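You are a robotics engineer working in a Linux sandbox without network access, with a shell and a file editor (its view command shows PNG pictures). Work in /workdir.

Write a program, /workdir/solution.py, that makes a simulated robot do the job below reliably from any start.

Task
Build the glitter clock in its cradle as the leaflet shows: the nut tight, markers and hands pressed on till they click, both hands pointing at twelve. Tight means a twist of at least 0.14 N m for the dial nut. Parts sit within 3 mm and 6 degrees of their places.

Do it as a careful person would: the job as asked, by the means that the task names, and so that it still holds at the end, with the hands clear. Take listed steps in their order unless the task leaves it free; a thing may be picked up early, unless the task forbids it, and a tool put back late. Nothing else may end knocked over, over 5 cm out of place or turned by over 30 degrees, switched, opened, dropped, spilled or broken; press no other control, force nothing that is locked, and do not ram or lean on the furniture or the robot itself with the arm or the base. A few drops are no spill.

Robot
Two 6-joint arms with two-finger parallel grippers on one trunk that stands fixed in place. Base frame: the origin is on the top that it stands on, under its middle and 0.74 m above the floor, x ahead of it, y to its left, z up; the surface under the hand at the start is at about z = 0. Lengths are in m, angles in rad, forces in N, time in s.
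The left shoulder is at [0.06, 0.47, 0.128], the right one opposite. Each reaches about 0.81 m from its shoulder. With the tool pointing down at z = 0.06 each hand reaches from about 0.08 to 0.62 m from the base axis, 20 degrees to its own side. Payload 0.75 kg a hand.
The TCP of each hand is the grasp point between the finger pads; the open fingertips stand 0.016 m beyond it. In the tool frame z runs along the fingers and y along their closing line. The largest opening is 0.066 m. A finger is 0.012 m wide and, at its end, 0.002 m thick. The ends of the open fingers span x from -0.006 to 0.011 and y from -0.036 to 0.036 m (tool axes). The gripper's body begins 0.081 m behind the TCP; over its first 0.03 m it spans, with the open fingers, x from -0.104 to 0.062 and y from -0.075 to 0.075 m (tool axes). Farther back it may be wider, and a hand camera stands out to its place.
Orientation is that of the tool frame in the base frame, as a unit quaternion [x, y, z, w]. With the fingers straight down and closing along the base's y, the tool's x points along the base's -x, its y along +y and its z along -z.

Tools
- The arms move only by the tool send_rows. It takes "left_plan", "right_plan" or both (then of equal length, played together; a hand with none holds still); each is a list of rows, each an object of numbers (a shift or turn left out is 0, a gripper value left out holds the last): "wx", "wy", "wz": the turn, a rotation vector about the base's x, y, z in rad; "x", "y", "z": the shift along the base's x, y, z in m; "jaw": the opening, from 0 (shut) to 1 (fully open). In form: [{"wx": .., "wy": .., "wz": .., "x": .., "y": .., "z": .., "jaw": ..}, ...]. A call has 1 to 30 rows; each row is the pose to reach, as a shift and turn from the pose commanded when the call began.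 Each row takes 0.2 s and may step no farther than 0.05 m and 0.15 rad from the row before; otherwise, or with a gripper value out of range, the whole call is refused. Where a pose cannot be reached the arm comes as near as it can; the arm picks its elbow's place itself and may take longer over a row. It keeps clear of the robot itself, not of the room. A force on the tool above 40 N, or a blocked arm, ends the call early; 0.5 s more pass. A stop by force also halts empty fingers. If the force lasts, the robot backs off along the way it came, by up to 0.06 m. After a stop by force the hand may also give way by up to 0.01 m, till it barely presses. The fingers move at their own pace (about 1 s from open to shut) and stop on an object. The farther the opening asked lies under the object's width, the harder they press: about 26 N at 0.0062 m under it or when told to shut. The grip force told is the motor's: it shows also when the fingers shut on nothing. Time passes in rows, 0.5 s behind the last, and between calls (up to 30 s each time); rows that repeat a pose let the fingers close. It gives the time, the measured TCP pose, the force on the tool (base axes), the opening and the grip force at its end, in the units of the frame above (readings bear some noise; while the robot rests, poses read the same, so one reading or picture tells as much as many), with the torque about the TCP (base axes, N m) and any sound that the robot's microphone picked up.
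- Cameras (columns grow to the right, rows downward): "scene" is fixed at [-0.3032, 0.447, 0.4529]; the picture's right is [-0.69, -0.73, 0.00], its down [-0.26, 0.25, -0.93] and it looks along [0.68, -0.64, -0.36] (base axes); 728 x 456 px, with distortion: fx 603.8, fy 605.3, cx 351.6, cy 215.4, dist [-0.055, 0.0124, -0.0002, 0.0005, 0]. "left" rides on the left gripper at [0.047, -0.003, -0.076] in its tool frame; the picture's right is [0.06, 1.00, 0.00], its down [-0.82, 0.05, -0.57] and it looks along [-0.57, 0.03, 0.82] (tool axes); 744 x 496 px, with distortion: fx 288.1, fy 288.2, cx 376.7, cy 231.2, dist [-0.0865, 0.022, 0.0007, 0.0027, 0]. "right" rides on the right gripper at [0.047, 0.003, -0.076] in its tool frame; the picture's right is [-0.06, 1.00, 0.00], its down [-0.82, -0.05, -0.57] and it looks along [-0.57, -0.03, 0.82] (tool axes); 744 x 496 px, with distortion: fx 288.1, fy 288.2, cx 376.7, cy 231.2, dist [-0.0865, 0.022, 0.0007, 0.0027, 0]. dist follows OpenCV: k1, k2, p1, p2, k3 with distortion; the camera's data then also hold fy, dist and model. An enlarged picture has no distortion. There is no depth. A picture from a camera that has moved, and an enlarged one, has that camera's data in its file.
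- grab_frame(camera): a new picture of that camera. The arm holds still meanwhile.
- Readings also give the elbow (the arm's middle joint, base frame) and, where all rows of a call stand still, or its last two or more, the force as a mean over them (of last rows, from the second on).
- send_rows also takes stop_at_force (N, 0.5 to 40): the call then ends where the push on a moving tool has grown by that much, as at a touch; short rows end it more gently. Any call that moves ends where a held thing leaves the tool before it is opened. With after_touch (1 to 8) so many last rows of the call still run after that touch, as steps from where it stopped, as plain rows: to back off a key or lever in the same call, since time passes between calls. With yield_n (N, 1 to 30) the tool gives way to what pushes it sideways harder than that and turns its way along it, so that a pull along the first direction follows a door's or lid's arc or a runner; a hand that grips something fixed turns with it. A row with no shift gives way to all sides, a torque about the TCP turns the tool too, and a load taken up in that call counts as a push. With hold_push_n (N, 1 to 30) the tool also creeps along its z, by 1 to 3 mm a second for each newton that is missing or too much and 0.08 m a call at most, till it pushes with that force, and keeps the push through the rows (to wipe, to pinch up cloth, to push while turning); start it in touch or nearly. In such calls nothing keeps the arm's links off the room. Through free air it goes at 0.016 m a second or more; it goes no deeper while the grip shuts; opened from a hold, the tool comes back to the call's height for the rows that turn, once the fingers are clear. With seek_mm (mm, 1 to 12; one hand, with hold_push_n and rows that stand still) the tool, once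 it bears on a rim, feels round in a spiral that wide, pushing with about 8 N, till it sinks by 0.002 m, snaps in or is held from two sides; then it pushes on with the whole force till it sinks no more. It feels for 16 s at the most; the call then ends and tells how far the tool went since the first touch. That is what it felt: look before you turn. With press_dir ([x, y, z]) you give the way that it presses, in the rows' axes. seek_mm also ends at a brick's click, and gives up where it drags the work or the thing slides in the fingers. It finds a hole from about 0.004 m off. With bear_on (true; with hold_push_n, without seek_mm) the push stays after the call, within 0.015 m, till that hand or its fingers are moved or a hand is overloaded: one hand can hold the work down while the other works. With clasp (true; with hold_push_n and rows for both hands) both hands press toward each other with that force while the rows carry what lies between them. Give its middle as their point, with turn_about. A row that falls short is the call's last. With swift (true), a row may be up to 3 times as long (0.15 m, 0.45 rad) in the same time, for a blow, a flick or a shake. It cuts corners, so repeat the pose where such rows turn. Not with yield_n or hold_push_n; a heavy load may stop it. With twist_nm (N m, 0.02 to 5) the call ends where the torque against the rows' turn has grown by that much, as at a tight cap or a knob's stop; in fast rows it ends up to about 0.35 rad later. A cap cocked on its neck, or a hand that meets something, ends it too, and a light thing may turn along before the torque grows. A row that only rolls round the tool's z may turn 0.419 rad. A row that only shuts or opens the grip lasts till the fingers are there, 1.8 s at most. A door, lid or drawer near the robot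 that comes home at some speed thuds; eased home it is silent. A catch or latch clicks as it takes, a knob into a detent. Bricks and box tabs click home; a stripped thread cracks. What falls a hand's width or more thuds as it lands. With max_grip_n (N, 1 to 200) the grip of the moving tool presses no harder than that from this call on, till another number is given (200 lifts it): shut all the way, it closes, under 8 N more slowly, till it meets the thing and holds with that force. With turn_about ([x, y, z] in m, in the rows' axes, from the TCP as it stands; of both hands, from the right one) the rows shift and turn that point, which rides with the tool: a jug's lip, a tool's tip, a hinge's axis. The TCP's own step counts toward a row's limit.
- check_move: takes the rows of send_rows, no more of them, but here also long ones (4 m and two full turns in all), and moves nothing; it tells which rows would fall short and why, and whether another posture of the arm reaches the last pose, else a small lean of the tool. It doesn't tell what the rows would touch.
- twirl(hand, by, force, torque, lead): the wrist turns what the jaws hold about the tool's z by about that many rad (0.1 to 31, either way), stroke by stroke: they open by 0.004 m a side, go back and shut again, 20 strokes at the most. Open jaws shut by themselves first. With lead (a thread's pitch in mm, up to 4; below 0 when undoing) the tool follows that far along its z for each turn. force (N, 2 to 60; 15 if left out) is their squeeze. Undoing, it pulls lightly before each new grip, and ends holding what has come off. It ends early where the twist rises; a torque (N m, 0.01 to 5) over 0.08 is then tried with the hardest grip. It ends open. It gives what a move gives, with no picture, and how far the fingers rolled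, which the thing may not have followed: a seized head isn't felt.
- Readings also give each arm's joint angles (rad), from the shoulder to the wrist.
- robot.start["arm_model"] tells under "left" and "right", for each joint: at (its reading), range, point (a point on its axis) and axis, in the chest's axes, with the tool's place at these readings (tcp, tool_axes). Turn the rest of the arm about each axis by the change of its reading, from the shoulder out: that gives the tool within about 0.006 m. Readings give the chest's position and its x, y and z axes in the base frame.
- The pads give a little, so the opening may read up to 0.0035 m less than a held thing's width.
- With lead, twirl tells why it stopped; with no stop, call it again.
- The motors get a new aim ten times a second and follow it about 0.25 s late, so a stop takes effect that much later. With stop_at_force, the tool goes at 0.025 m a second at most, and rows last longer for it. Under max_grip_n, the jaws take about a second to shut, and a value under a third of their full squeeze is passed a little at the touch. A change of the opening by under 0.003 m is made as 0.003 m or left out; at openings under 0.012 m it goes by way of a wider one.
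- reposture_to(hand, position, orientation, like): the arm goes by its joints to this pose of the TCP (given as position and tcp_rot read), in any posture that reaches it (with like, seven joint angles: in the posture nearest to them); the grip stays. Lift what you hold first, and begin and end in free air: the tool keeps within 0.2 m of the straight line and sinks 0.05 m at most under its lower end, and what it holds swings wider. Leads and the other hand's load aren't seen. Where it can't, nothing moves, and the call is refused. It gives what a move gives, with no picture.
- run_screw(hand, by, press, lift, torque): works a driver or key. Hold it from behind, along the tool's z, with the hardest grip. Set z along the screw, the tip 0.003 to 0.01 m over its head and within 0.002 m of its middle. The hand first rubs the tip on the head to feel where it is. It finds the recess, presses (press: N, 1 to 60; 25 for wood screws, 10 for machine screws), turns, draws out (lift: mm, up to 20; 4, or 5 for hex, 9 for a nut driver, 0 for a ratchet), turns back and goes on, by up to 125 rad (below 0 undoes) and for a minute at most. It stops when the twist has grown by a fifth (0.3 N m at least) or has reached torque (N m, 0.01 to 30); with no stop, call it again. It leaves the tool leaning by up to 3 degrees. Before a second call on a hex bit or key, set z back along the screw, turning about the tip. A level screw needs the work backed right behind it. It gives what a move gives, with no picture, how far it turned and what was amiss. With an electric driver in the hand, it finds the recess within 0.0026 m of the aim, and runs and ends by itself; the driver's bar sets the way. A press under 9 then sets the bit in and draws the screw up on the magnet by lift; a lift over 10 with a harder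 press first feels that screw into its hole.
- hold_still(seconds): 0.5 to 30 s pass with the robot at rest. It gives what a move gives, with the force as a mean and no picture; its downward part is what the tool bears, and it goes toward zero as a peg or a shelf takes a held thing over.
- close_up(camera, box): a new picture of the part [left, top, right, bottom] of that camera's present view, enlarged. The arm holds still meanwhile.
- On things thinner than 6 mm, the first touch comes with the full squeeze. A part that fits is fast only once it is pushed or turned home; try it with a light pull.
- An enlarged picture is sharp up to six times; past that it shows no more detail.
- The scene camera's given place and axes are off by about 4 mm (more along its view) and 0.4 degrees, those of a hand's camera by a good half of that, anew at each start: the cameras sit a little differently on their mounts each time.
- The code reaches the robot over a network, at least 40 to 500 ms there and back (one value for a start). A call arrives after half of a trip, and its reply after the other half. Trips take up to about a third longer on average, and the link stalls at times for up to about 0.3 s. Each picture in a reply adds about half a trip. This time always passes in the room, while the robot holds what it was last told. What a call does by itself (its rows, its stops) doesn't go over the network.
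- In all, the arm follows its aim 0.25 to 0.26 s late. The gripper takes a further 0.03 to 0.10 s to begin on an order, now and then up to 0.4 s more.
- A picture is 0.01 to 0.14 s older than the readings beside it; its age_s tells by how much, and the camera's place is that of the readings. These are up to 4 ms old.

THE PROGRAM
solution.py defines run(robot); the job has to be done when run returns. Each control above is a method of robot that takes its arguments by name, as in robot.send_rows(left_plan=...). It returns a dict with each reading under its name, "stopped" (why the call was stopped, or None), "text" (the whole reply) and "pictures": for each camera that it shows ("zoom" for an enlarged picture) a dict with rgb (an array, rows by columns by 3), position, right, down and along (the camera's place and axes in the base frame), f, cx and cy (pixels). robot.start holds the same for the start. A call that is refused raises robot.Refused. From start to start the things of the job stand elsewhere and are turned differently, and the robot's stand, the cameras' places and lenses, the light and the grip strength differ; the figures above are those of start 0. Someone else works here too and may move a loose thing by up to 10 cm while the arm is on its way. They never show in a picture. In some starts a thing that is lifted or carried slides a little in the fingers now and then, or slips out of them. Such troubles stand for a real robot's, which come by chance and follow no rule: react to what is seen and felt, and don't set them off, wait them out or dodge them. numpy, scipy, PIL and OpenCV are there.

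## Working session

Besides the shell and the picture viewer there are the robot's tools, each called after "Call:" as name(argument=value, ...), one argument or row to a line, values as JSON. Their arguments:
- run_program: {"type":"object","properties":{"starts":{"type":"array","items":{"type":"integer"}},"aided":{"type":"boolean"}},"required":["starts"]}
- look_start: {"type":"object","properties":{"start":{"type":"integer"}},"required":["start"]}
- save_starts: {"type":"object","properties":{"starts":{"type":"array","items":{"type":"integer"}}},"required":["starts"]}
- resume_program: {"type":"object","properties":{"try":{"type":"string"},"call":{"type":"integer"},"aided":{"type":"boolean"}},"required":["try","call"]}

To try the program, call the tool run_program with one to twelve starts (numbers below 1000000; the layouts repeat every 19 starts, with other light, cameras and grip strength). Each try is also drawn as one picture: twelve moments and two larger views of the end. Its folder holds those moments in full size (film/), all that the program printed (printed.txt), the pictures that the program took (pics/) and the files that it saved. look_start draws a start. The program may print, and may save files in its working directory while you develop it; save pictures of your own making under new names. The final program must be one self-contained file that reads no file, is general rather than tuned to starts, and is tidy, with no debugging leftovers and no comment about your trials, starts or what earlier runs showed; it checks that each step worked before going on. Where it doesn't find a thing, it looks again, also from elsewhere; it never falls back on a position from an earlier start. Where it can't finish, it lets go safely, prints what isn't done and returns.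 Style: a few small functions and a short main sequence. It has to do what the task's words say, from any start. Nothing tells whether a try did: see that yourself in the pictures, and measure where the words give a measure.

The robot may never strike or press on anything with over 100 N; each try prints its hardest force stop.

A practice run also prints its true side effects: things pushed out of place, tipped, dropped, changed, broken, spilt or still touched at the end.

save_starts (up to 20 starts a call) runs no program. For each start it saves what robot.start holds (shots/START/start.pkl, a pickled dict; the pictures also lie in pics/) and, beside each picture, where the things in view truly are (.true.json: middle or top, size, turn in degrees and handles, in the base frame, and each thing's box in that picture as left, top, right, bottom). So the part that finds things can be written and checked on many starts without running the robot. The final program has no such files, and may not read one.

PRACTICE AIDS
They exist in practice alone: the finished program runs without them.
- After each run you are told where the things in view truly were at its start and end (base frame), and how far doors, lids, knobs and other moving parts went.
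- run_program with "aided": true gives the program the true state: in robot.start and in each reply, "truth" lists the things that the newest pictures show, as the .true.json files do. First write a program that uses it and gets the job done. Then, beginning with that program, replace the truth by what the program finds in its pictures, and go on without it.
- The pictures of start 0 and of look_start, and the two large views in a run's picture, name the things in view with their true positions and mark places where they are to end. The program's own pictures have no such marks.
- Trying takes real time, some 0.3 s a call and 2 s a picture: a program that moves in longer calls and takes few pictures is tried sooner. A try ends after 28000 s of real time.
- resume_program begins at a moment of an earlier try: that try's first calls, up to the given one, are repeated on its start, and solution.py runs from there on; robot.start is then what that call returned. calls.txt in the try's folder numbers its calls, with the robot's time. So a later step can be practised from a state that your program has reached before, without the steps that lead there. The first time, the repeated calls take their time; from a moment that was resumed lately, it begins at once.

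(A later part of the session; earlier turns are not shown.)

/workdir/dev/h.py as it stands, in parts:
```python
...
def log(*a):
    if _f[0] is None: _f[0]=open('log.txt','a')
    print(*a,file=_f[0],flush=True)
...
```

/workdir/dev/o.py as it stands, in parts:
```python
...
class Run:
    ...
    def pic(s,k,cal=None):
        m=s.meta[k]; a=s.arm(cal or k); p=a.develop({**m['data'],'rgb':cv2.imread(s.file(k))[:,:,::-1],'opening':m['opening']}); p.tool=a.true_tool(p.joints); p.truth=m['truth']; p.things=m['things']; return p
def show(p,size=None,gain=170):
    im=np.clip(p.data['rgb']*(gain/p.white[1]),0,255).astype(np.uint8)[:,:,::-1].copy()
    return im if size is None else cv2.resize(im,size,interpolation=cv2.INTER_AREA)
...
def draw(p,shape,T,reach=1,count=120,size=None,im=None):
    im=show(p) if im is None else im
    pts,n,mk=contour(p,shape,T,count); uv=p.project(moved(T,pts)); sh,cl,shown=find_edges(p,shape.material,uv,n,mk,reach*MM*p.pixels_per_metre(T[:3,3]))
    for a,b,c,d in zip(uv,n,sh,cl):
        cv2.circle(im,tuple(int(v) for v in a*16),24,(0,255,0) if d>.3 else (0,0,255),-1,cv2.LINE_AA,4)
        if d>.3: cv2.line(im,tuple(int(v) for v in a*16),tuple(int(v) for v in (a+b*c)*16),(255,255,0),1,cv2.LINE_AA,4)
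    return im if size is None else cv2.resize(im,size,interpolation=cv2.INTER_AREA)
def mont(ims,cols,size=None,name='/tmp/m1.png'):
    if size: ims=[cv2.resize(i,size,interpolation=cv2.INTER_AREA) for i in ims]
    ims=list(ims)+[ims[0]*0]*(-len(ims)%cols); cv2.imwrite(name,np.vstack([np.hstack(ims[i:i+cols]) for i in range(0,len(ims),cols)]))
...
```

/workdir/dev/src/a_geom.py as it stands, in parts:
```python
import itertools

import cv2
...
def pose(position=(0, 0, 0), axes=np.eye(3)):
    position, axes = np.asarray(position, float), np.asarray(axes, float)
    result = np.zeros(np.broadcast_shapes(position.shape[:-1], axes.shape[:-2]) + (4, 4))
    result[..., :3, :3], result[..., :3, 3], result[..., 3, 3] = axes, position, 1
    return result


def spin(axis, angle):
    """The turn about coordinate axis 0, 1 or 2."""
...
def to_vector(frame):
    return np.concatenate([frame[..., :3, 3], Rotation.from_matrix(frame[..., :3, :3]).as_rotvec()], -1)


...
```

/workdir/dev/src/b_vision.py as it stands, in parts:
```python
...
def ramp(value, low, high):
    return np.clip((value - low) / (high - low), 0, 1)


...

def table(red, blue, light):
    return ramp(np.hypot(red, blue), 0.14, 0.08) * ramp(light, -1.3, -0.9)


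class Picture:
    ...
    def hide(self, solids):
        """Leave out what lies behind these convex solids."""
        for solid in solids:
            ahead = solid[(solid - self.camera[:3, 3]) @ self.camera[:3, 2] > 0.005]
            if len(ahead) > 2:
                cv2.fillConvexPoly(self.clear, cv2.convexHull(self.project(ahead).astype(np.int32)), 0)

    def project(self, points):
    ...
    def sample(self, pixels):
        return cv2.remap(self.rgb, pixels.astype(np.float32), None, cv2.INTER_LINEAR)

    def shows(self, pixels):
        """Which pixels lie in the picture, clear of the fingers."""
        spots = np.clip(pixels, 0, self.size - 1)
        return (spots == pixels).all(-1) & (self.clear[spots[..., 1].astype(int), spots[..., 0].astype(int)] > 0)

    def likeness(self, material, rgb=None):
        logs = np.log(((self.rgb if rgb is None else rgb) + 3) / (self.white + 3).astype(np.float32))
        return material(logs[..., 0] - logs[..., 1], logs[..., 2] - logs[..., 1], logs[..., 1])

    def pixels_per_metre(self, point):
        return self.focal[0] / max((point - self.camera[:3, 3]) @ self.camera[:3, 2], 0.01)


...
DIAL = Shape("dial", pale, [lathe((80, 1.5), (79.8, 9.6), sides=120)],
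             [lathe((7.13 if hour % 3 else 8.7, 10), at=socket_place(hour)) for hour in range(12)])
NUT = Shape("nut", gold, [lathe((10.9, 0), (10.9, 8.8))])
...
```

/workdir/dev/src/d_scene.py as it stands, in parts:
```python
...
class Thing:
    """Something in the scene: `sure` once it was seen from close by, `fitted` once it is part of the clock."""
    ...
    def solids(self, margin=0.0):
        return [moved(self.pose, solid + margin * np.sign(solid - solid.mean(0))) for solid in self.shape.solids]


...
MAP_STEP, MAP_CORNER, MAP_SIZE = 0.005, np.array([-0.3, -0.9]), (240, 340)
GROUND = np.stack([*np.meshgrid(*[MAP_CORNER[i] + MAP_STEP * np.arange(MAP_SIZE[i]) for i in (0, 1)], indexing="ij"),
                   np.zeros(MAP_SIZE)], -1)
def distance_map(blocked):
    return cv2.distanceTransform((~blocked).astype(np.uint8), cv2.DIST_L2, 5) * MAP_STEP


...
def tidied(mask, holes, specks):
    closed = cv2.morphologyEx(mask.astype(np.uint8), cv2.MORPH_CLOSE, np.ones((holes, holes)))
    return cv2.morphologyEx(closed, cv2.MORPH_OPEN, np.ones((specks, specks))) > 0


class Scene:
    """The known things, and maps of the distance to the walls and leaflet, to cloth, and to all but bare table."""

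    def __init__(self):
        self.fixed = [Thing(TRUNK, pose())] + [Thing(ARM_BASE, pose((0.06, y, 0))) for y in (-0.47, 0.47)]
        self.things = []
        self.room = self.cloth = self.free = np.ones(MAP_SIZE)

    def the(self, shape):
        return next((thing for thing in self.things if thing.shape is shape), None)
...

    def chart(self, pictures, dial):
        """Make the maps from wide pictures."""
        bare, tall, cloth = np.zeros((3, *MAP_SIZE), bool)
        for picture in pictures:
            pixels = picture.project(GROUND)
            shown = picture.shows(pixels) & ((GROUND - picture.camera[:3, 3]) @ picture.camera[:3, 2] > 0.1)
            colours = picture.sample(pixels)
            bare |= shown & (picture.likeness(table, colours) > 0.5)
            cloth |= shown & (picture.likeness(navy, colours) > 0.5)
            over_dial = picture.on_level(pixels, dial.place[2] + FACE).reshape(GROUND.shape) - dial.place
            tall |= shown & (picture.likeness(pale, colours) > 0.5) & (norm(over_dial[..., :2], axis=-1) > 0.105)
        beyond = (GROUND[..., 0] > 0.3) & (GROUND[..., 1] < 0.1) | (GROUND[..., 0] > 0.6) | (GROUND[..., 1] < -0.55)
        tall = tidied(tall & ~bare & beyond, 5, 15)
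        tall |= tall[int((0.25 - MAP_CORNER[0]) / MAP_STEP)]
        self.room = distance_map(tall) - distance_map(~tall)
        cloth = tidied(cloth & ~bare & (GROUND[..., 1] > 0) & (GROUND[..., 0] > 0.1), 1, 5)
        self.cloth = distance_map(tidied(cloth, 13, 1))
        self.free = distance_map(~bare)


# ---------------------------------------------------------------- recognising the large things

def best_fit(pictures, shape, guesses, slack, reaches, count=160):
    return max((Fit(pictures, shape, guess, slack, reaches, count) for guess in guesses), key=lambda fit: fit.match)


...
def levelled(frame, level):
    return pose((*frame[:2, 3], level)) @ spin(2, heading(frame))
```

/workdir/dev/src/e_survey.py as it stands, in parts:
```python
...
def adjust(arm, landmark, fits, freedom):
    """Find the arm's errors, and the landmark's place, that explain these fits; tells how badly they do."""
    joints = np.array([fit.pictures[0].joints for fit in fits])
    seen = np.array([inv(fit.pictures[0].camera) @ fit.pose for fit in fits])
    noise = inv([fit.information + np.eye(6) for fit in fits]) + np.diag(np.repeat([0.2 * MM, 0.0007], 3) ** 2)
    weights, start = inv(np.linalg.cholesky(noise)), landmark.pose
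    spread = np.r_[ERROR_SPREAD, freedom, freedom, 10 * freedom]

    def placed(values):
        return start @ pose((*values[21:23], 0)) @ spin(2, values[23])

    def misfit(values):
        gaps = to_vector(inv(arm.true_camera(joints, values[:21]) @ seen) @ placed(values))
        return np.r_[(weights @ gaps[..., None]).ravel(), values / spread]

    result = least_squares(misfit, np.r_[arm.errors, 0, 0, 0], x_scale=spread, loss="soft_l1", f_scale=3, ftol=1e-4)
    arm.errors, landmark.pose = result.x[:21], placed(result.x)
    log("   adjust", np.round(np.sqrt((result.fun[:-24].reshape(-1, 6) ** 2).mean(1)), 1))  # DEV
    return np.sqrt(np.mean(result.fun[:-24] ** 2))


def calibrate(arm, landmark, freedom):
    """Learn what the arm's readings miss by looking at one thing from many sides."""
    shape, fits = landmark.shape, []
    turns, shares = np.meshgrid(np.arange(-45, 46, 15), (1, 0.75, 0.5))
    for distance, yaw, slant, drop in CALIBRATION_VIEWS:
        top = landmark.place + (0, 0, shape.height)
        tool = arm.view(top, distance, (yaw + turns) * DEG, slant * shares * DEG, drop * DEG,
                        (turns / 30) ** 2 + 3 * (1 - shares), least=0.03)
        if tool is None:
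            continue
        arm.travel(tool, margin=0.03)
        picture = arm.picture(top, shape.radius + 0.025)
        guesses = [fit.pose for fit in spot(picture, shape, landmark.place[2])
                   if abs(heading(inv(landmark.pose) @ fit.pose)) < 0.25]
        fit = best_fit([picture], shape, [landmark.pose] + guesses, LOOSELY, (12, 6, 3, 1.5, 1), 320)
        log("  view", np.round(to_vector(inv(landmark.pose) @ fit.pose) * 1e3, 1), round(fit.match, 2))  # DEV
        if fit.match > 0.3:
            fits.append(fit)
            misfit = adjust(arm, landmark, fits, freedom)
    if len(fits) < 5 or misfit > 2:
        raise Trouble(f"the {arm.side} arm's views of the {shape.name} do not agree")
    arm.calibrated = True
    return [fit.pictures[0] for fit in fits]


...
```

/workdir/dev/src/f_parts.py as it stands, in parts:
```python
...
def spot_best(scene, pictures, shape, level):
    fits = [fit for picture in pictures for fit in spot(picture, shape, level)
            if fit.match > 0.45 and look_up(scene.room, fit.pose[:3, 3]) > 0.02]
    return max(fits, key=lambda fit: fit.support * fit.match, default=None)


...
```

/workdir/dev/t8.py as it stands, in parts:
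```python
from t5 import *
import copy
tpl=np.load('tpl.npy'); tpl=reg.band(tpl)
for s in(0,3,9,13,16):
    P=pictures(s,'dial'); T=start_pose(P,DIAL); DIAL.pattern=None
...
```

```bash
cd /workdir/runs; grep -v "^  pic\|adjust\|  view" 019_start1/log.txt | cut -c1-190 | sed -n 1,75p
```

```text
dial [ 0.347  -0.4335  0.0425 -0.0012 -0.0099 -1.5126] 0.4802940573305985
[ 0.1348 -0.0145  0.4142  3.3854  2.1003 -0.3138 -5.7561  7.3316 48.6142 31.2065 73.5432  0.8667  2.2814  2.2161 -2.171  -0.4896 -1.7494  0.2453  3.7401  0.7389  1.7746] [ 0.3402 -0.4175  0.
cradle [ 0.3988 -0.2041 -0.      0.0025 -0.0046  2.9442] 0.9900882773264889
movement [ 0.1394 -0.2758  0.001  -0.0001 -0.0015  1.0088] 0.8258750728944103
tray [ 0.2926  0.0172 -0.0003  0.0023  0.0061  0.0155] 0.9935633273108004
black [ 725.1368 -627.0677    0.    ] [46.4852 15.0462 16.    ]
black [ 224.5918 -158.1668    0.    ] [17.1578 12.8837 16.    ]
black [ 111.2941 -110.0813    0.    ] [15.573  15.2389 16.    ]
gold [ 739.379  -254.9874    0.    ] [27.3923 14.5838 16.    ]
black [ 742.5984 -212.7603    0.    ] [32.7141 16.8884 16.    ]
black [ 723.0233 -229.5685    0.    ] [74.0111 23.0352 16.    ]
black [ 704.8509 -244.6595    0.    ] [22.0038 10.5489 16.    ]
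black [ 649.4945 -210.9476    0.    ] [19.4555 11.7099 16.    ]
black [ 710.5723 -282.5292    0.    ] [29.9473 15.0872 16.    ]
black [ 672.2453 -286.4234    0.    ] [26.6275 10.1074 16.    ]
black [ 648.7826 -299.8265    0.    ] [17.6344  9.3754 16.    ]
gold [439.8516  86.7115   0.    ] [57.123  15.5477 16.    ]
gold [ 764.221  -260.3364    0.    ] [26.4987 11.9241 16.    ]
gold [ 259.8749 -118.4988    0.    ] [14.9015 14.2414 16.    ]
black [ 641.203  -194.6086    0.    ] [12.4984 10.1385 16.    ]
black [ 602.8005 -242.8616    0.    ] [36.4437 21.018  16.    ]
black [ 603.0092 -270.7813    0.    ] [22.6326 11.3373 16.    ]
black [ 546.4618 -229.923     0.    ] [52.0865 27.224  16.    ]
black [ 597.8189 -304.9191    0.    ] [39.2105 14.0126 16.    ]
black [ 540.0826 -277.2247    0.    ] [32.0605 17.0027 16.    ]
gold [632.2794 -46.2444   0.    ] [49.9668 10.4564 16.    ]
gold [293.5517  86.7729   0.    ] [19.4219 15.0075 16.    ]
gold [466.8494 -74.8627   0.    ] [23.8469 19.6651 16.    ]
gold [340.2598  -4.0933   0.    ] [19.8949 15.8981 16.    ]
gold [248.0546  40.5153   0.    ] [18.0476 15.8407 16.    ]
black [602.8705 -39.7507   0.    ] [16.9841 12.8504 16.    ]
black [383.1792  71.0381   0.    ] [17.9491 13.9446 16.    ]
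black [421.1291  19.2551   0.    ] [43.1781 18.2018 16.    ]
black [339.5175  41.0302   0.    ] [18.7108 13.6988 16.    ]
black [293.5145  40.9414   0.    ] [16.928  13.8001 16.    ]
black [156.9136  57.6898   0.    ] [16.1409 14.5465 16.    ]
black [390.2769 -84.042    0.    ] [17.4712 17.3257 16.    ]
black [287.2103 -38.3274   0.    ] [19.3357 13.3496 16.    ]
CHECKPOINT cal call 38 t 73.1
   recognise [('nut', np.float64(0.39)), ('large marker', np.float64(0.12)), ('minute hand', np.float64(0.02)), ('lying large marker', np.float64(0.16)), ('lying large marker', np.float64(0.
  examined unknown [467.6 -74.7   8. ] 80 0.39
   recognise [('small marker', np.float64(0.21)), ('hour hand', np.float64(0.08)), ('lying small marker', np.float64(0.64)), ('lying small marker', np.float64(0.63))]
   recognise [('small marker', np.float64(0.19)), ('hour hand', np.float64(0.09)), ('lying small marker', np.float64(0.68)), ('lying small marker', np.float64(0.66))]
  examined lying small marker [392.2 -83.1   7.3] 13 0.68
   recognise [('small marker', np.float64(0.23)), ('hour hand', np.float64(0.11)), ('lying small marker', np.float64(0.31)), ('lying small marker', np.float64(0.27))]
   recognise [('small marker', np.float64(0.22)), ('hour hand', np.float64(0.11)), ('lying small marker', np.float64(0.49)), ('lying small marker', np.float64(0.34))]
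  examined lying small marker [285.9 -36.4  12.5] -152 0.49
   recognise [('nut', np.float64(0.17)), ('large marker', np.float64(0.52)), ('minute hand', np.float64(0.03)), ('lying large marker', np.float64(0.2)), ('lying large marker', np.float64(0.1
  examined large marker [ 259.7 -118.     8.9] 108 0.52
   recognise [('small marker', np.float64(0.24)), ('hour hand', np.float64(0.09)), ('lying small marker', np.float64(0.75)), ('lying small marker', np.float64(0.71))]
   recognise [('small marker', np.float64(0.23)), ('hour hand', np.float64(0.08)), ('lying small marker', np.float64(0.82)), ('lying small marker', np.float64(0.71))]
  examined lying small marker [ 223.9 -156.5    7.6] -100 0.82
   recognise [('small marker', np.float64(0.24)), ('hour hand', np.float64(0.11)), ('lying small marker', np.float64(0.63)), ('lying small marker', np.float64(0.66))]
   recognise [('small marker', np.float64(0.26)), ('hour hand', np.float64(0.11)), ('lying small marker', np.float64(0.69)), ('lying small marker', np.float64(0.57))]
  examined lying small marker [ 110.1 -107.5    8. ] -66 0.69
   recognise [('nut', np.float64(0.15)), ('large marker', np.float64(0.51)), ('minute hand', np.float64(0.02)), ('lying large marker', np.float64(0.25)), ('lying large marker', np.float64(0.
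  examined large marker [247.1  38.9  13.4] 124 0.51
   recognise [('small marker', np.float64(0.44)), ('hour hand', np.float64(0.03)), ('lying small marker', np.float64(0.19)), ('lying small marker', np.float64(0.16))]
  examined unknown [290.6  42.3   8. ] 118 0.44
   recognise [('nut', np.float64(0.17)), ('large marker', np.float64(0.51)), ('minute hand', np.float64(0.04)), ('lying large marker', np.float64(0.24)), ('lying large marker', np.float64(0.
  examined large marker [337.7  -4.8  13.4] 111 0.51
   recognise [('small marker', np.float64(0.04)), ('hour hand', np.float64(0.44)), ('lying small marker', np.float64(0.22)), ('lying small marker', np.float64(0.21))]
  examined unknown [423.   17.6   8. ] 138 0.44
   recognise [('small marker', np.float64(0.35)), ('hour hand', np.float64(0.02)), ('lying small marker', np.float64(0.27)), ('lying small marker', np.float64(0.23))]
  examined unknown [337.4  45.2   8. ] 107 0.35
   recognise [('small marker', np.float64(0.16)), ('hour hand', np.float64(0.07)), ('lying small marker', np.float64(0.43)), ('lying small marker', np.float64(0.35))]
   recognise [('small marker', np.float64(0.15)), ('hour hand', np.float64(0.09)), ('lying small marker', np.float64(0.53)), ('lying small marker', np.float64(0.43))]
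  examined lying small marker [385.1  73.1   7. ] 1 0.53
   recognise [('nut', np.float64(0.11)), ('large marker', np.float64(0.55)), ('minute hand', np.float64(0.02)), ('lying large marker', np.float64(0.31)), ('lying large marker', np.float64(0.
  examined large marker [291.1  84.6  14.1] 123 0.55
   recognise [('nut', np.float64(0.03)), ('large marker', np.float64(0.03)), ('minute hand', np.float64(0.47)), ('lying large marker', np.float64(0.11)), ('lying large marker', np.float64(0.
  examined minute hand [444.   88.1   5.3] -83 0.47
   recognise [('small marker', np.float64(0.15)), ('hour hand', np.float64(0.1)), ('lying small marker', np.float64(0.12)), ('lying small marker', np.float64(0.08))]
  examined unknown [559.  -42.4   8. ] 31 0.15
   recognise [('nut', np.float64(0.06)), ('large marker', np.float64(0.04)), ('minute hand', np.float64(0.01)), ('lying large marker', np.float64(0.09)), ('lying large marker', np.float64(0.
```

View /workdir/runs/019_start1/film.png

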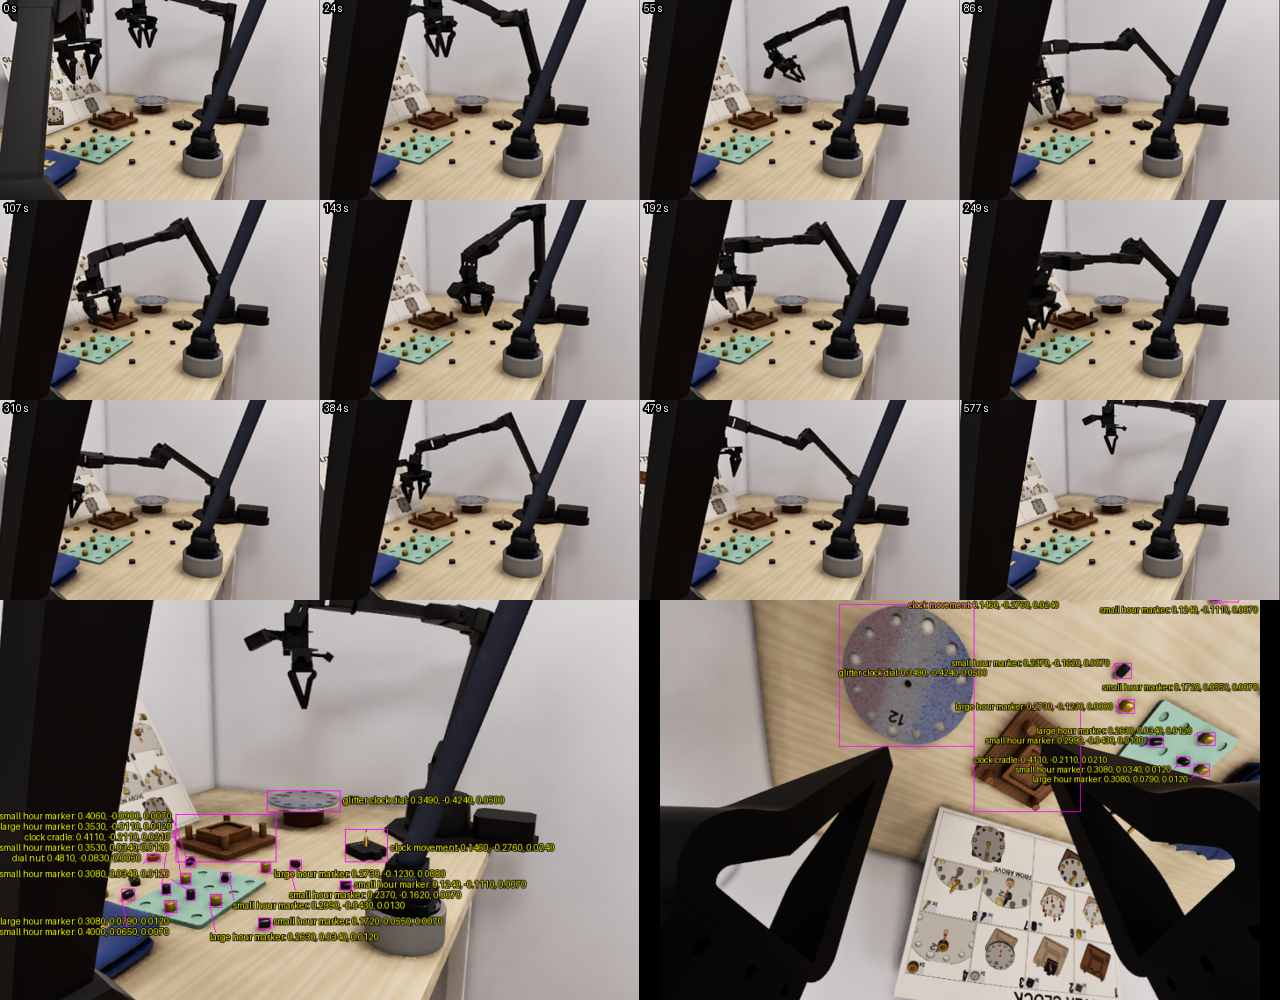

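```bash
cd /workdir/dev; export OMP_NUM_THREADS=1; grep -n "stop\|TROUBLE" ../runs/019_start1/log.txt | cut -c1-220 | head -6; cat > t21.py <<'E'
from o import *
ims=[]
for name in sys.argv[1:]:
    r=Run(name); S=[r.pic(k,20) for k in range(1,9)]; scene=Scene(); DIAL.pattern=None
    f=spot_best(scene,S,DIAL,.045); dial=Thing(DIAL,levelled(f.pose,.045)); scene.chart(S,dial); print(name,r.meta[20]['tint'])
    p=S[4]; ims.append(show(p,(496,330)))
    m=np.dstack([p.likeness(x) for x in(pale,table,navy)]); ims.append(cv2.resize((m*255).astype(np.uint8),(496,330)))
    m=np.dstack([scene.room<=0,scene.free>0,scene.cloth<=0]).astype(np.uint8)*255; ims.append(cv2.resize(m[::-1,::-1],(496,330)))
    pts=np.array([(.55,-.2,0),(.6,-.25,0),(.7,-.1,0),(.3,-.3,0),(.2,-.55,0),(.3,-.8,0)]); c=p.sample(p.project(pts)[None])[0]; l=np.log((c+3)/(p.white+3)); print(np.c_[l[:,0]-l[:,1],l[:,2]-l[:,1],l[:,1]])
mont(ims,3)
E
python3 t21.py 019_start1/ 019_start15 019_start0
```

```text
254:  [222 send_rows] stopped in row 9 (right hand): the force on the tool passed its limit at 50 N (the readings are from after the stop); the commanded pose is now the measured one []
255:TROUBLE the right arm was stopped on its way: stopped in row 9 (right hand): the force on the tool passed its limit at 50 N (the readings are from after the stop); the commanded pose is now the measured one
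256:  [223 send_rows] stopped in row 3 (right hand): the force on the tool passed its limit at 49 N (the readings are from after the stop); the commanded pose is now the measured one []
257:TROUBLE the right arm was stopped on its way: stopped in row 3 (right hand): the force on the tool passed its limit at 49 N (the readings are from after the stop); the commanded pose is now the measured one
258:  [224 send_rows] stopped in row 18 (right hand): the force on the tool passed its limit at 78 N (the readings are from after the stop); the commanded pose is now the measured one []
259:TROUBLE the right arm was stopped on its way: stopped in row 18 (right hand): the force on the tool passed its limit at 78 N (the readings are from after the stop); the commanded pose is now the measured oneTraceback (most recent call last):
  File "/workdir/dev/t21.py", line 4, in <module>
    r=Run(name); S=[r.pic(k,20) for k in range(1,9)]; scene=Scene(); DIAL.pattern=None
  File "/workdir/dev/o.py", line 10, in __init__
    s.dir=glob.glob(f'/workdir/runs/{name}*')[0]; s.meta={}; f=open(s.dir+'/meta.pkl','rb')
                                                               ~~~~^^^^^^^^^^^^^^^^^^^^^^^^
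NotADirectoryError: [Errno 20] Not a directory: '/workdir/runs/019_start1/log.txt/meta.pkl'
```

View /tmp/m1.png

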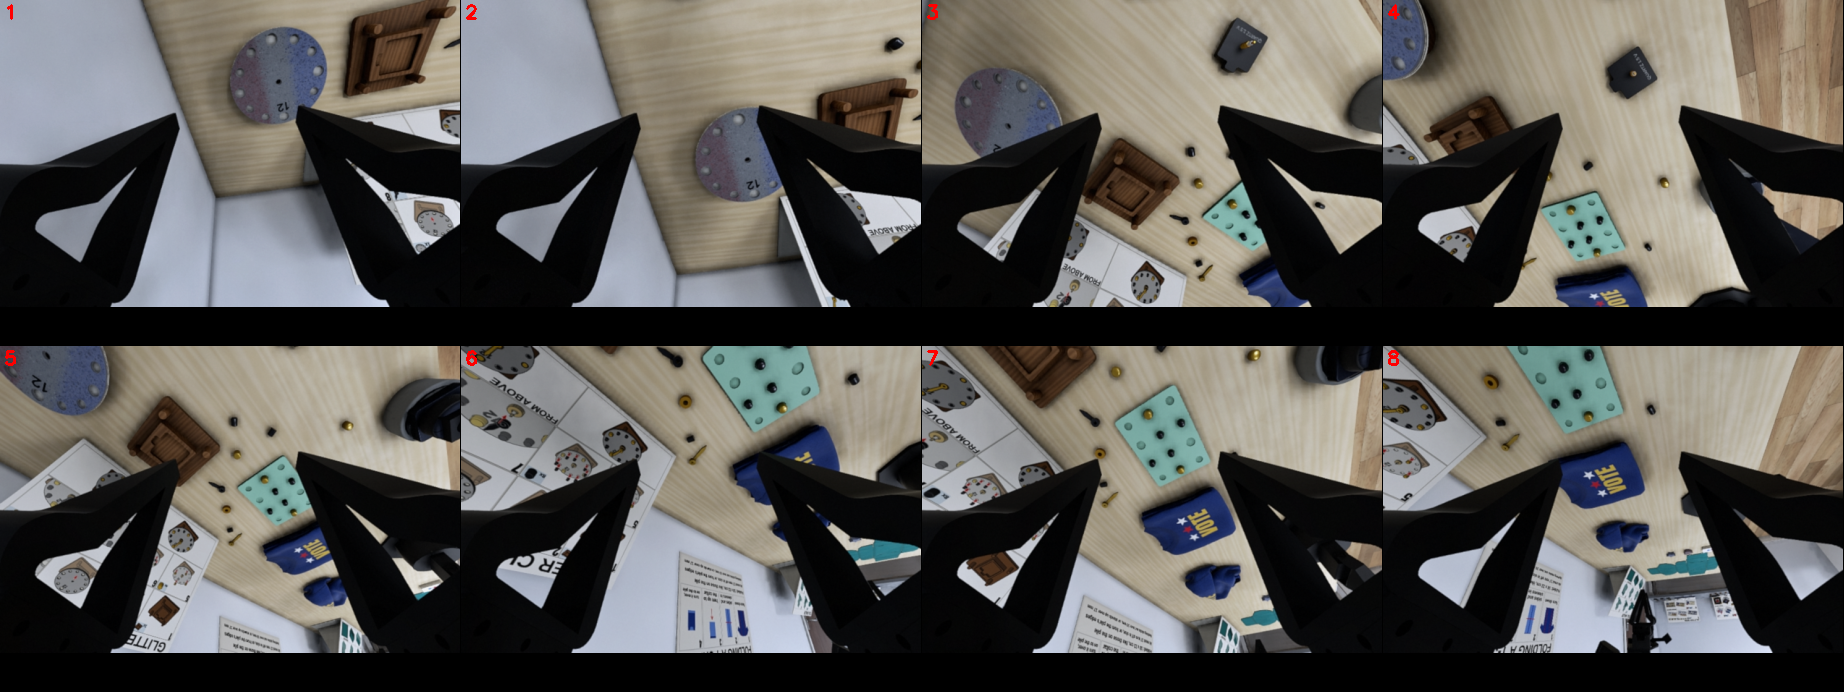

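```bash
cd /workdir/dev; export OMP_NUM_THREADS=1; sed -i "s#s.dir=glob.glob(f'/workdir/runs/{name}\*')\[0\]#s.dir=sorted(glob.glob(f'/workdir/runs/{name}*'))[0]#" o.py; python3 t21.py 019_start1 019_start15 019_start0 && echo ok
```

```text
019_start1 [1.0919 1.     0.8382]
[[ 0.0327 -0.0186 -2.2557]
 [-0.0341  0.0283 -2.3964]
 [-0.0259  0.0985 -0.1505]
 [ 0.005  -0.0087 -0.0451]
 [-0.0868  0.174  -4.3501]
 [-0.0868  0.174  -4.3501]]
019_start15 [1.0746 1.     0.8251]
[[-0.0146 -0.0272 -2.4322]
 [ 0.0444  0.0228 -2.6501]
 [-0.114   0.0779 -3.3222]
 [ 0.0489 -0.0698 -0.3012]
 [-0.0708  0.1885 -4.0461]
 [-0.0708  0.1885 -4.0461]]
019_start0 [1.0527 1.     0.8899]
[[-0.1127  0.1157 -2.5074]
 [-0.0085  0.1262 -2.2798]
 [-0.0212  0.1753 -2.6615]
 [ 0.0005  0.015  -0.0642]
 [-0.0505  0.1146 -4.0959]
 [-0.0505  0.1146 -4.0959]]
ok
```

View /tmp/m1.png

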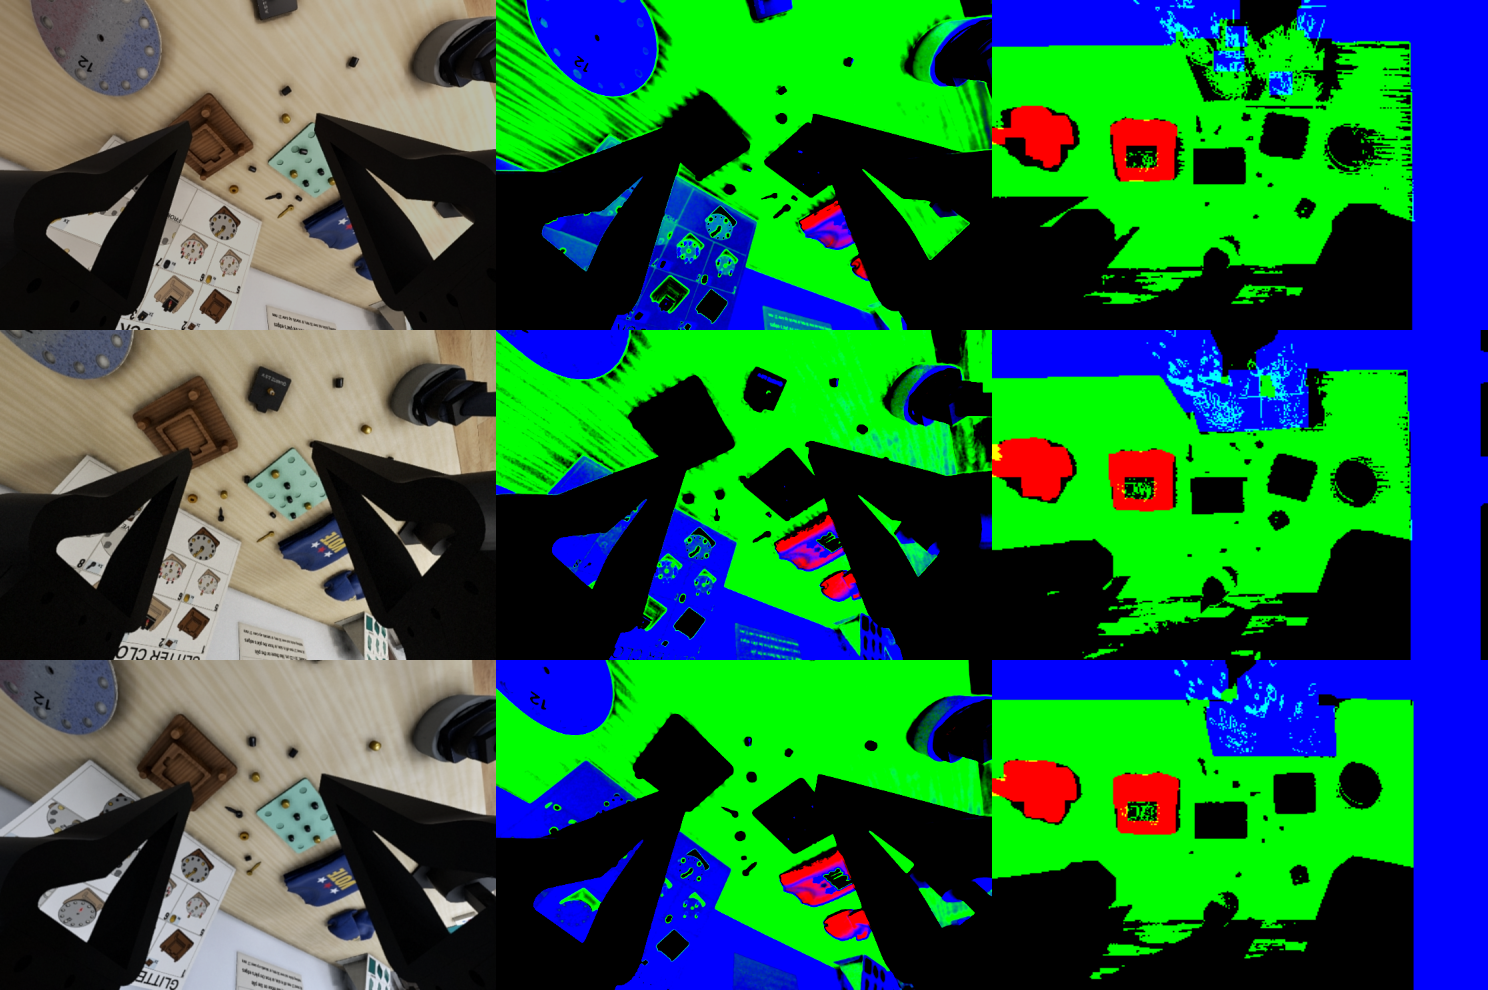

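```bash
cd /workdir/dev; export OMP_NUM_THREADS=1; cat > t22.py <<'E'
from o import *
ims=[]
for name in sys.argv[1:]:
    r=Run(name); kk=min(20,max(r.meta)); S=[r.pic(k,kk) for k in range(1,9)]
    tot=np.zeros(MAP_SIZE); w=np.zeros(MAP_SIZE); 
    for p in S:
        px=p.project(GROUND); sh=p.shows(px)&((GROUND-p.camera[:3,3])@p.camera[:3,2]>.1); c=p.sample(px)
        v=p.likeness(lambda r,b,l:np.clip(b+.4*r,-.05,.15),c); ww=sh*p.likeness(lambda r,b,l:ramp(l,-1.0,-.6)*ramp(np.abs(r),.2,.14)*ramp(b,-.25,-.15)*ramp(b,.6,.4),c)
        tot+=v*ww; w+=ww
    m=cv2.GaussianBlur(tot,(0,0),1)/np.maximum(cv2.GaussianBlur(w,(0,0),1),1e-3)
    im=cv2.applyColorMap((ramp(m,-.05,.15)*255).astype(np.uint8),cv2.COLORMAP_JET); im[w<.3]=0; ims.append(cv2.resize(im[:50:-1,280::-1],(560,380)))
mont(ims,3)
E
python3 t22.py 019_start1 019_start15 019_start0 016_start101 016_start202 016_start303 && echo ok
```

```text
Traceback (most recent call last):
  File "/workdir/dev/t22.py", line 4, in <module>
    r=Run(name); kk=min(20,max(r.meta)); S=[r.pic(k,kk) for k in range(1,9)]
  File "/workdir/dev/o.py", line 10, in __init__
    s.dir=sorted(glob.glob(f'/workdir/runs/{name}*'))[0]; s.meta={}; f=open(s.dir+'/meta.pkl','rb')
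                                                                       ~~~~^^^^^^^^^^^^^^^^^^^^^^^^
FileNotFoundError: [Errno 2] No such file or directory: '/workdir/runs/016_start101/meta.pkl'
```

View /tmp/m1.png

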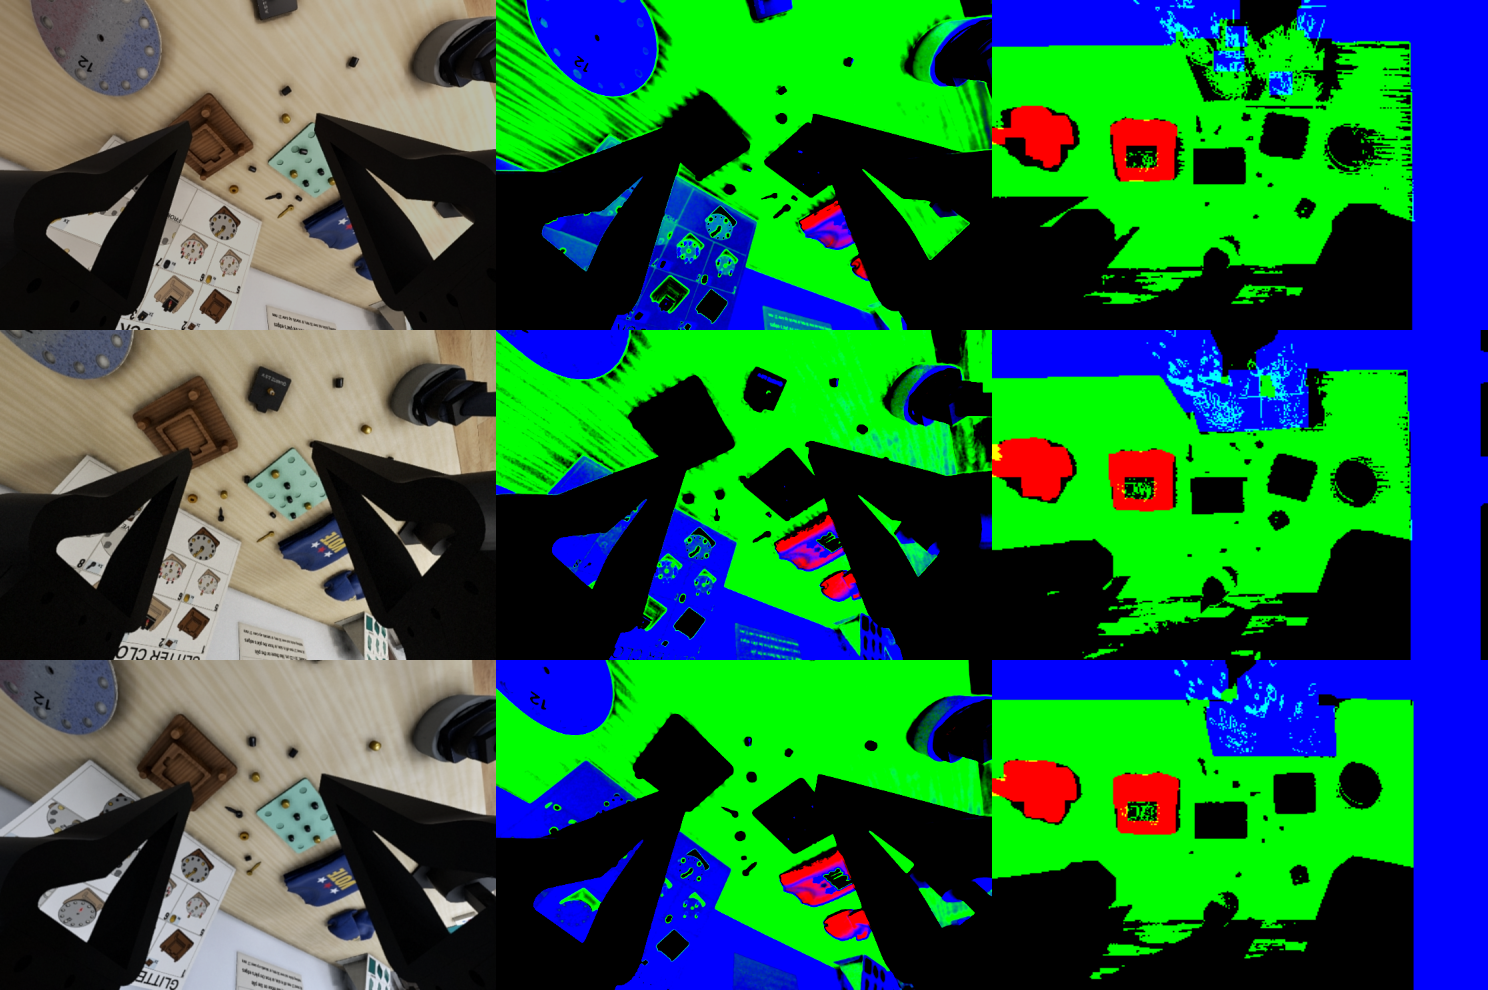

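```bash
cd /workdir/dev; export OMP_NUM_THREADS=1; python3 t22.py 019_start1 019_start15 019_start0 && echo ok; ls ../shots | wc -l; grep -v "^  pic" ../runs/019_start0/log.txt | tail -22 | cut -c1-200
```

```text
ok
19
FINAL lying small marker [196.8 111.7   6.9] 17
FINAL large marker [117.3 -50.    8.2] 152
FINAL unknown [360.2 311.2   8. ] 174
FINAL unknown [320.5 323.3   8. ] 0
FINAL unknown [323.7 289.2   8. ] 5
tray by left [ 0.3208 -0.0037  0.0076 -0.0399 -0.037   0.0429] [ 0.3131  0.0121  0.     -0.     -0.     -3.1385]
  view [-6.9 15.1  7.9 41.9 38.5 41.2] 0.98
   adjust [0.1]
  view [ 3.6 -2.   1.3  2.1 -0.6 -3.8] 0.9
   adjust [0.2 0.2]
  view [-2.1 -0.6  0.6 -6.3  0.8  0.4] 0.98
   adjust [0.3 0.3 0.1]
  view [-0.5 -0.9  0.2 -1.8 -1.9 -0.1] 0.98
   adjust [0.3 0.3 0.2 0.1]
  view [ 0.   0.3 -0.2  1.6 -0.3  0.3] 0.94
   adjust [0.3 0.3 0.3 0.2 0.3]
  view [ 2.3 -0.2 -0.4 -2.3 26.4  2.8] 0.82
   adjust [0.8 1.1 0.8 0.7 0.8 4.3]
  view [-2.1  0.8  0.1  7.5 -9.1  0.2] 0.96
   adjust [0.7 1.2 0.9 0.4 0.9 5.2 1.1]
  view [-0.8 -0.3 -0.1  0.6 -6.  -0.3] 0.92
   adjust [0.7 1.  0.9 0.6 0.8 5.7 0.8 0.9]
```

View /tmp/m1.png

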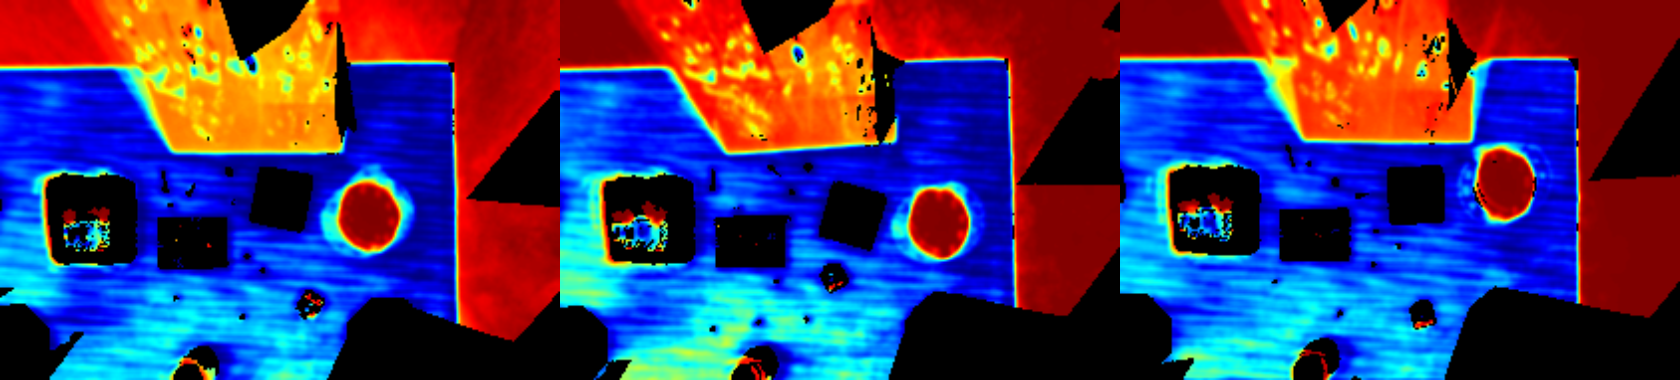

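```bash
cd /workdir/dev; export OMP_NUM_THREADS=1; python3 - <<'E'
p='src/d_scene.py'; s=open(p).read()
a=s.index('    def chart(self'); b=s.index('# ---------------------------------------------------------------- recognising the large')
s=s[:a]+'''    def chart(self, pictures, dial):
        """Make the maps from wide pictures: the walls and the leaflet are paler than the table."""
        total, weight, cloth = np.zeros((3, *MAP_SIZE))
        for picture in map(copy.deepcopy, pictures):
            picture.hide(dial.solids(0.015))
            pixels = picture.project(GROUND)
            shown = picture.shows(pixels) & ((GROUND - picture.camera[:3, 3]) @ picture.camera[:3, 2] > 0.1)
            colours = picture.sample(pixels)
            share = shown * picture.likeness(plain, colours)
            total, weight = total + share * picture.likeness(paleness, colours), weight + share
            cloth += shown * (picture.likeness(navy, colours) - 2 * share)
        sums = [cv2.GaussianBlur(layer, (0, 0), 1) + 1e-4 * cv2.GaussianBlur(layer, (0, 0), 12) for layer in (total, weight)]
        shade = sums[0] / (sums[1] + 1e-12)
        x, y = GROUND[..., 0], GROUND[..., 1]
        table = np.median(shade[(abs(x - 0.35) < 0.1) & (abs(y + 0.25) < 0.3)])
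        tall = tidied((shade > table + 0.055) & ((x > 0.35) & (y < 0.1) | (x > 0.6) | (y < -0.55)), 3, 13)
        tall = np.logical_or.accumulate(tall | tall[int((0.3 - MAP_CORNER[0]) / MAP_STEP)])
        self.room = distance_map(tall) - distance_map(~tall)
        self.cloth = distance_map(tidied(tidied((cloth > 0.3) & (x > 0.1) & (y > 0), 1, 5), 25, 1))


'''+s[b:]
s=s.replace("self.room = self.cloth = self.free = np.ones(MAP_SIZE)","self.room = self.cloth = np.ones(MAP_SIZE)")
s=s.replace('"""The known things, and maps of the distance to the walls and leaflet, to cloth, and to all but bare table."""','"""The known things, and maps of the distance to the walls and leaflet and to cloth on the table."""')
open(p,'w').write(s)
p='src/b_vision.py'; s=open(p).read()
s=s.replace('''def table(red, blue, light):
    return ramp(np.hypot(red, blue), 0.14, 0.08) * ramp(light, -1.3, -0.9)
''','''def plain(red, blue, light):
    return ramp(light, -1.0, -0.6) * ramp(abs(red), 0.2, 0.14) * ramp(blue, -0.25, -0.15) * ramp(blue, 0.6, 0.4)


def paleness(red, blue, light):
    return np.clip(blue + 0.4 * red, -0.05, 0.15)
''')
open(p,'w').write(s)
p='src/a_geom.py'; s=open(p).read()
s=s.replace("import itertools\n","import copy\nimport itertools\n",1)
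open(p,'w').write(s)
p='src/e_survey.py'; s=open(p).read()
s=s.replace('''    """Find the arm's errors, and the landmark's place, that explain these fits; tells how badly they do."""''','''    """Find the arm's errors, and the landmark's place, that explain these fits; tells how far off each stays."""''')
s=s.replace('''    log("   adjust", np.round(np.sqrt((result.fun[:-24].reshape(-1, 6) ** 2).mean(1)), 1))  # DEV
    return np.sqrt(np.mean(result.fun[:-24] ** 2))
''','''    return np.sqrt(np.mean(result.fun[:-24].reshape(-1, 6) ** 2, 1))
''')
s=s.replace('''            misfit = adjust(arm, landmark, fits, freedom)
    if len(fits) < 5 or misfit > 2:
''','''            misfits = adjust(arm, landmark, fits, freedom)
            log("   adjust", np.round(misfits, 1))  # DEV
            if misfits.max() > 2.5:
                del fits[misfits.argmax()]
                adjust(arm, landmark, fits, freedom)
    if len(fits) < 6:
''')
open(p,'w').write(s)
E
cat > t21.py <<'E'
from o import *
ims=[]
for name in sys.argv[1:]:
    r=Run(name); S=[r.pic(k,20) for k in range(1,9)]; scene=Scene(); DIAL.pattern=None
    f=spot_best(scene,S,DIAL,.045); dial=Thing(DIAL,levelled(f.pose,.045)); scene.chart(S,dial)
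    m=np.dstack([scene.room<=0,scene.room<=-1,scene.cloth<=0]).astype(np.uint8)*255; ims.append(cv2.resize(m[::-1,::-1],(340,240)))
r=Run('019_start1'); 
def first(T,name): return T
for k,shape,xy in ((20,NUT,(467.6,-74.7,0)),(22,NUT,(467.6,-74.7,0))): pass
mont(ims,3,name='/tmp/m2.png')
E
python3 t21.py 019_start1 019_start15 019_start0; grep -n "pic\|examined" ../runs/019_start1/log.txt | awk '/examined/{print prev, $0} {prev=$3}' | head -16
```

```text
24 87:  examined unknown [467.6 -74.7   8. ] 80 0.39
29 95:  examined lying small marker [392.2 -83.1   7.3] 13 0.68
34 103:  examined lying small marker [285.9 -36.4  12.5] -152 0.49
38 109:  examined large marker [ 259.7 -118.     8.9] 108 0.52
43 117:  examined lying small marker [ 223.9 -156.5    7.6] -100 0.82
48 125:  examined lying small marker [ 110.1 -107.5    8. ] -66 0.69
53 132:  examined large marker [247.1  38.9  13.4] 124 0.51
58 139:  examined unknown [290.6  42.3   8. ] 118 0.44
62 145:  examined large marker [337.7  -4.8  13.4] 111 0.51
67 152:  examined unknown [423.   17.6   8. ] 138 0.44
72 159:  examined unknown [337.4  45.2   8. ] 107 0.35
77 167:  examined lying small marker [385.1  73.1   7. ] 1 0.53
81 173:  examined large marker [291.1  84.6  14.1] 123 0.55
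85 179:  examined minute hand [444.   88.1   5.3] -83 0.47
89 185:  examined unknown [559.  -42.4   8. ] 31 0.15
94 193:  examined unknown [571.8 -51.    8. ] 31 0.06
```

```bash
cd /workdir/dev; export OMP_NUM_THREADS=1; cat > t23.py <<'E'
from o import *
r=Run('019_start1'); ims=[]
def zooms(k): return [j for j in range(k,k-5,-1) if r.meta[j]['data']['f']>400][:2][::-1]
for k,shape,xy,yaw in ((24,NUT,(467.6,-74.7,0),[0]),(38,LARGE,(259.7,-118,0),[0]),(58,SMALL,(290.6,42.3,4),[0]),(72,SMALL,(337.4,45.2,4),[0]),(67,HOUR_HAND,(423,17.6,0),[48,228]),(85,MINUTE_HAND,(444,88,0),[-83])):
    P=[r.pic(j) for j in zooms(k)]
    f=best_fit(P,shape,[pose(np.array(xy)*MM)@spin(2,y*DEG)@pose(-shape.middle*(1,1,0)) for y in yaw],(5,5,1.5,1,1,25),(6,4,2.5,1.5,1),80)
    print(shape.name,to_vector(f.pose)*1e3,f.match,[round(p.pixels_per_metre(f.pose[:3,3])/1e3,1) for p in P])
    for p in P:
        g=Fit([p],shape,f.pose,(1,1,1,3,3,3),(1,.5,.4)); print('  ',g.match); ims.append(draw(p,shape,g.pose,.6,80,(310,260)))
mont(ims,6)
a=cv2.imread('/tmp/m1.png'); b=cv2.imread('/tmp/m2.png'); cv2.imwrite('/tmp/m1.png',np.vstack([a,cv2.copyMakeBorder(b,0,0,0,a.shape[1]-b.shape[1],0)]))
E
python3 t23.py
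```

```text
nut [467.4285 -74.2208   0.859   -0.1097  -0.984   11.3183] 0.4931841828784922 [np.float64(8.6), np.float64(8.0)]
   0.39364365186161016
   0.36062860956280574
large marker [ 259.6832 -118.0238    0.929    -1.1365   -1.9528   -3.8488] 0.6637517500223151 [np.float64(8.5), np.float64(8.4)]
   0.5353368402823193
   0.5072575337289533
small marker [291.976   39.5364   5.1375  -0.4326  -1.3716  51.2685] 0.49363774008807193 [np.float64(8.6), np.float64(8.7)]
   0.4189144970524768
   0.4429361386383973
small marker [338.0925  41.891    4.4702  -0.3237  -0.7222   5.7263] 0.2646226355503744 [np.float64(8.9), np.float64(8.4)]
   0.18033536098831474
   0.32050035176807795
hour hand [  412.8864    27.5503     0.453      1.5838    -1.392  -2050.552 ] 0.443256276382636 [np.float64(7.2), np.float64(6.5)]
   0.5437058858099814
   0.34506188844306096
minute hand [  422.0103    85.1406     1.2799     0.6334    -0.2592 -1439.2681] 0.5356003104642056 [np.float64(6.0), np.float64(5.7)]
   0.4717189215309113
   0.3640141171932879
```

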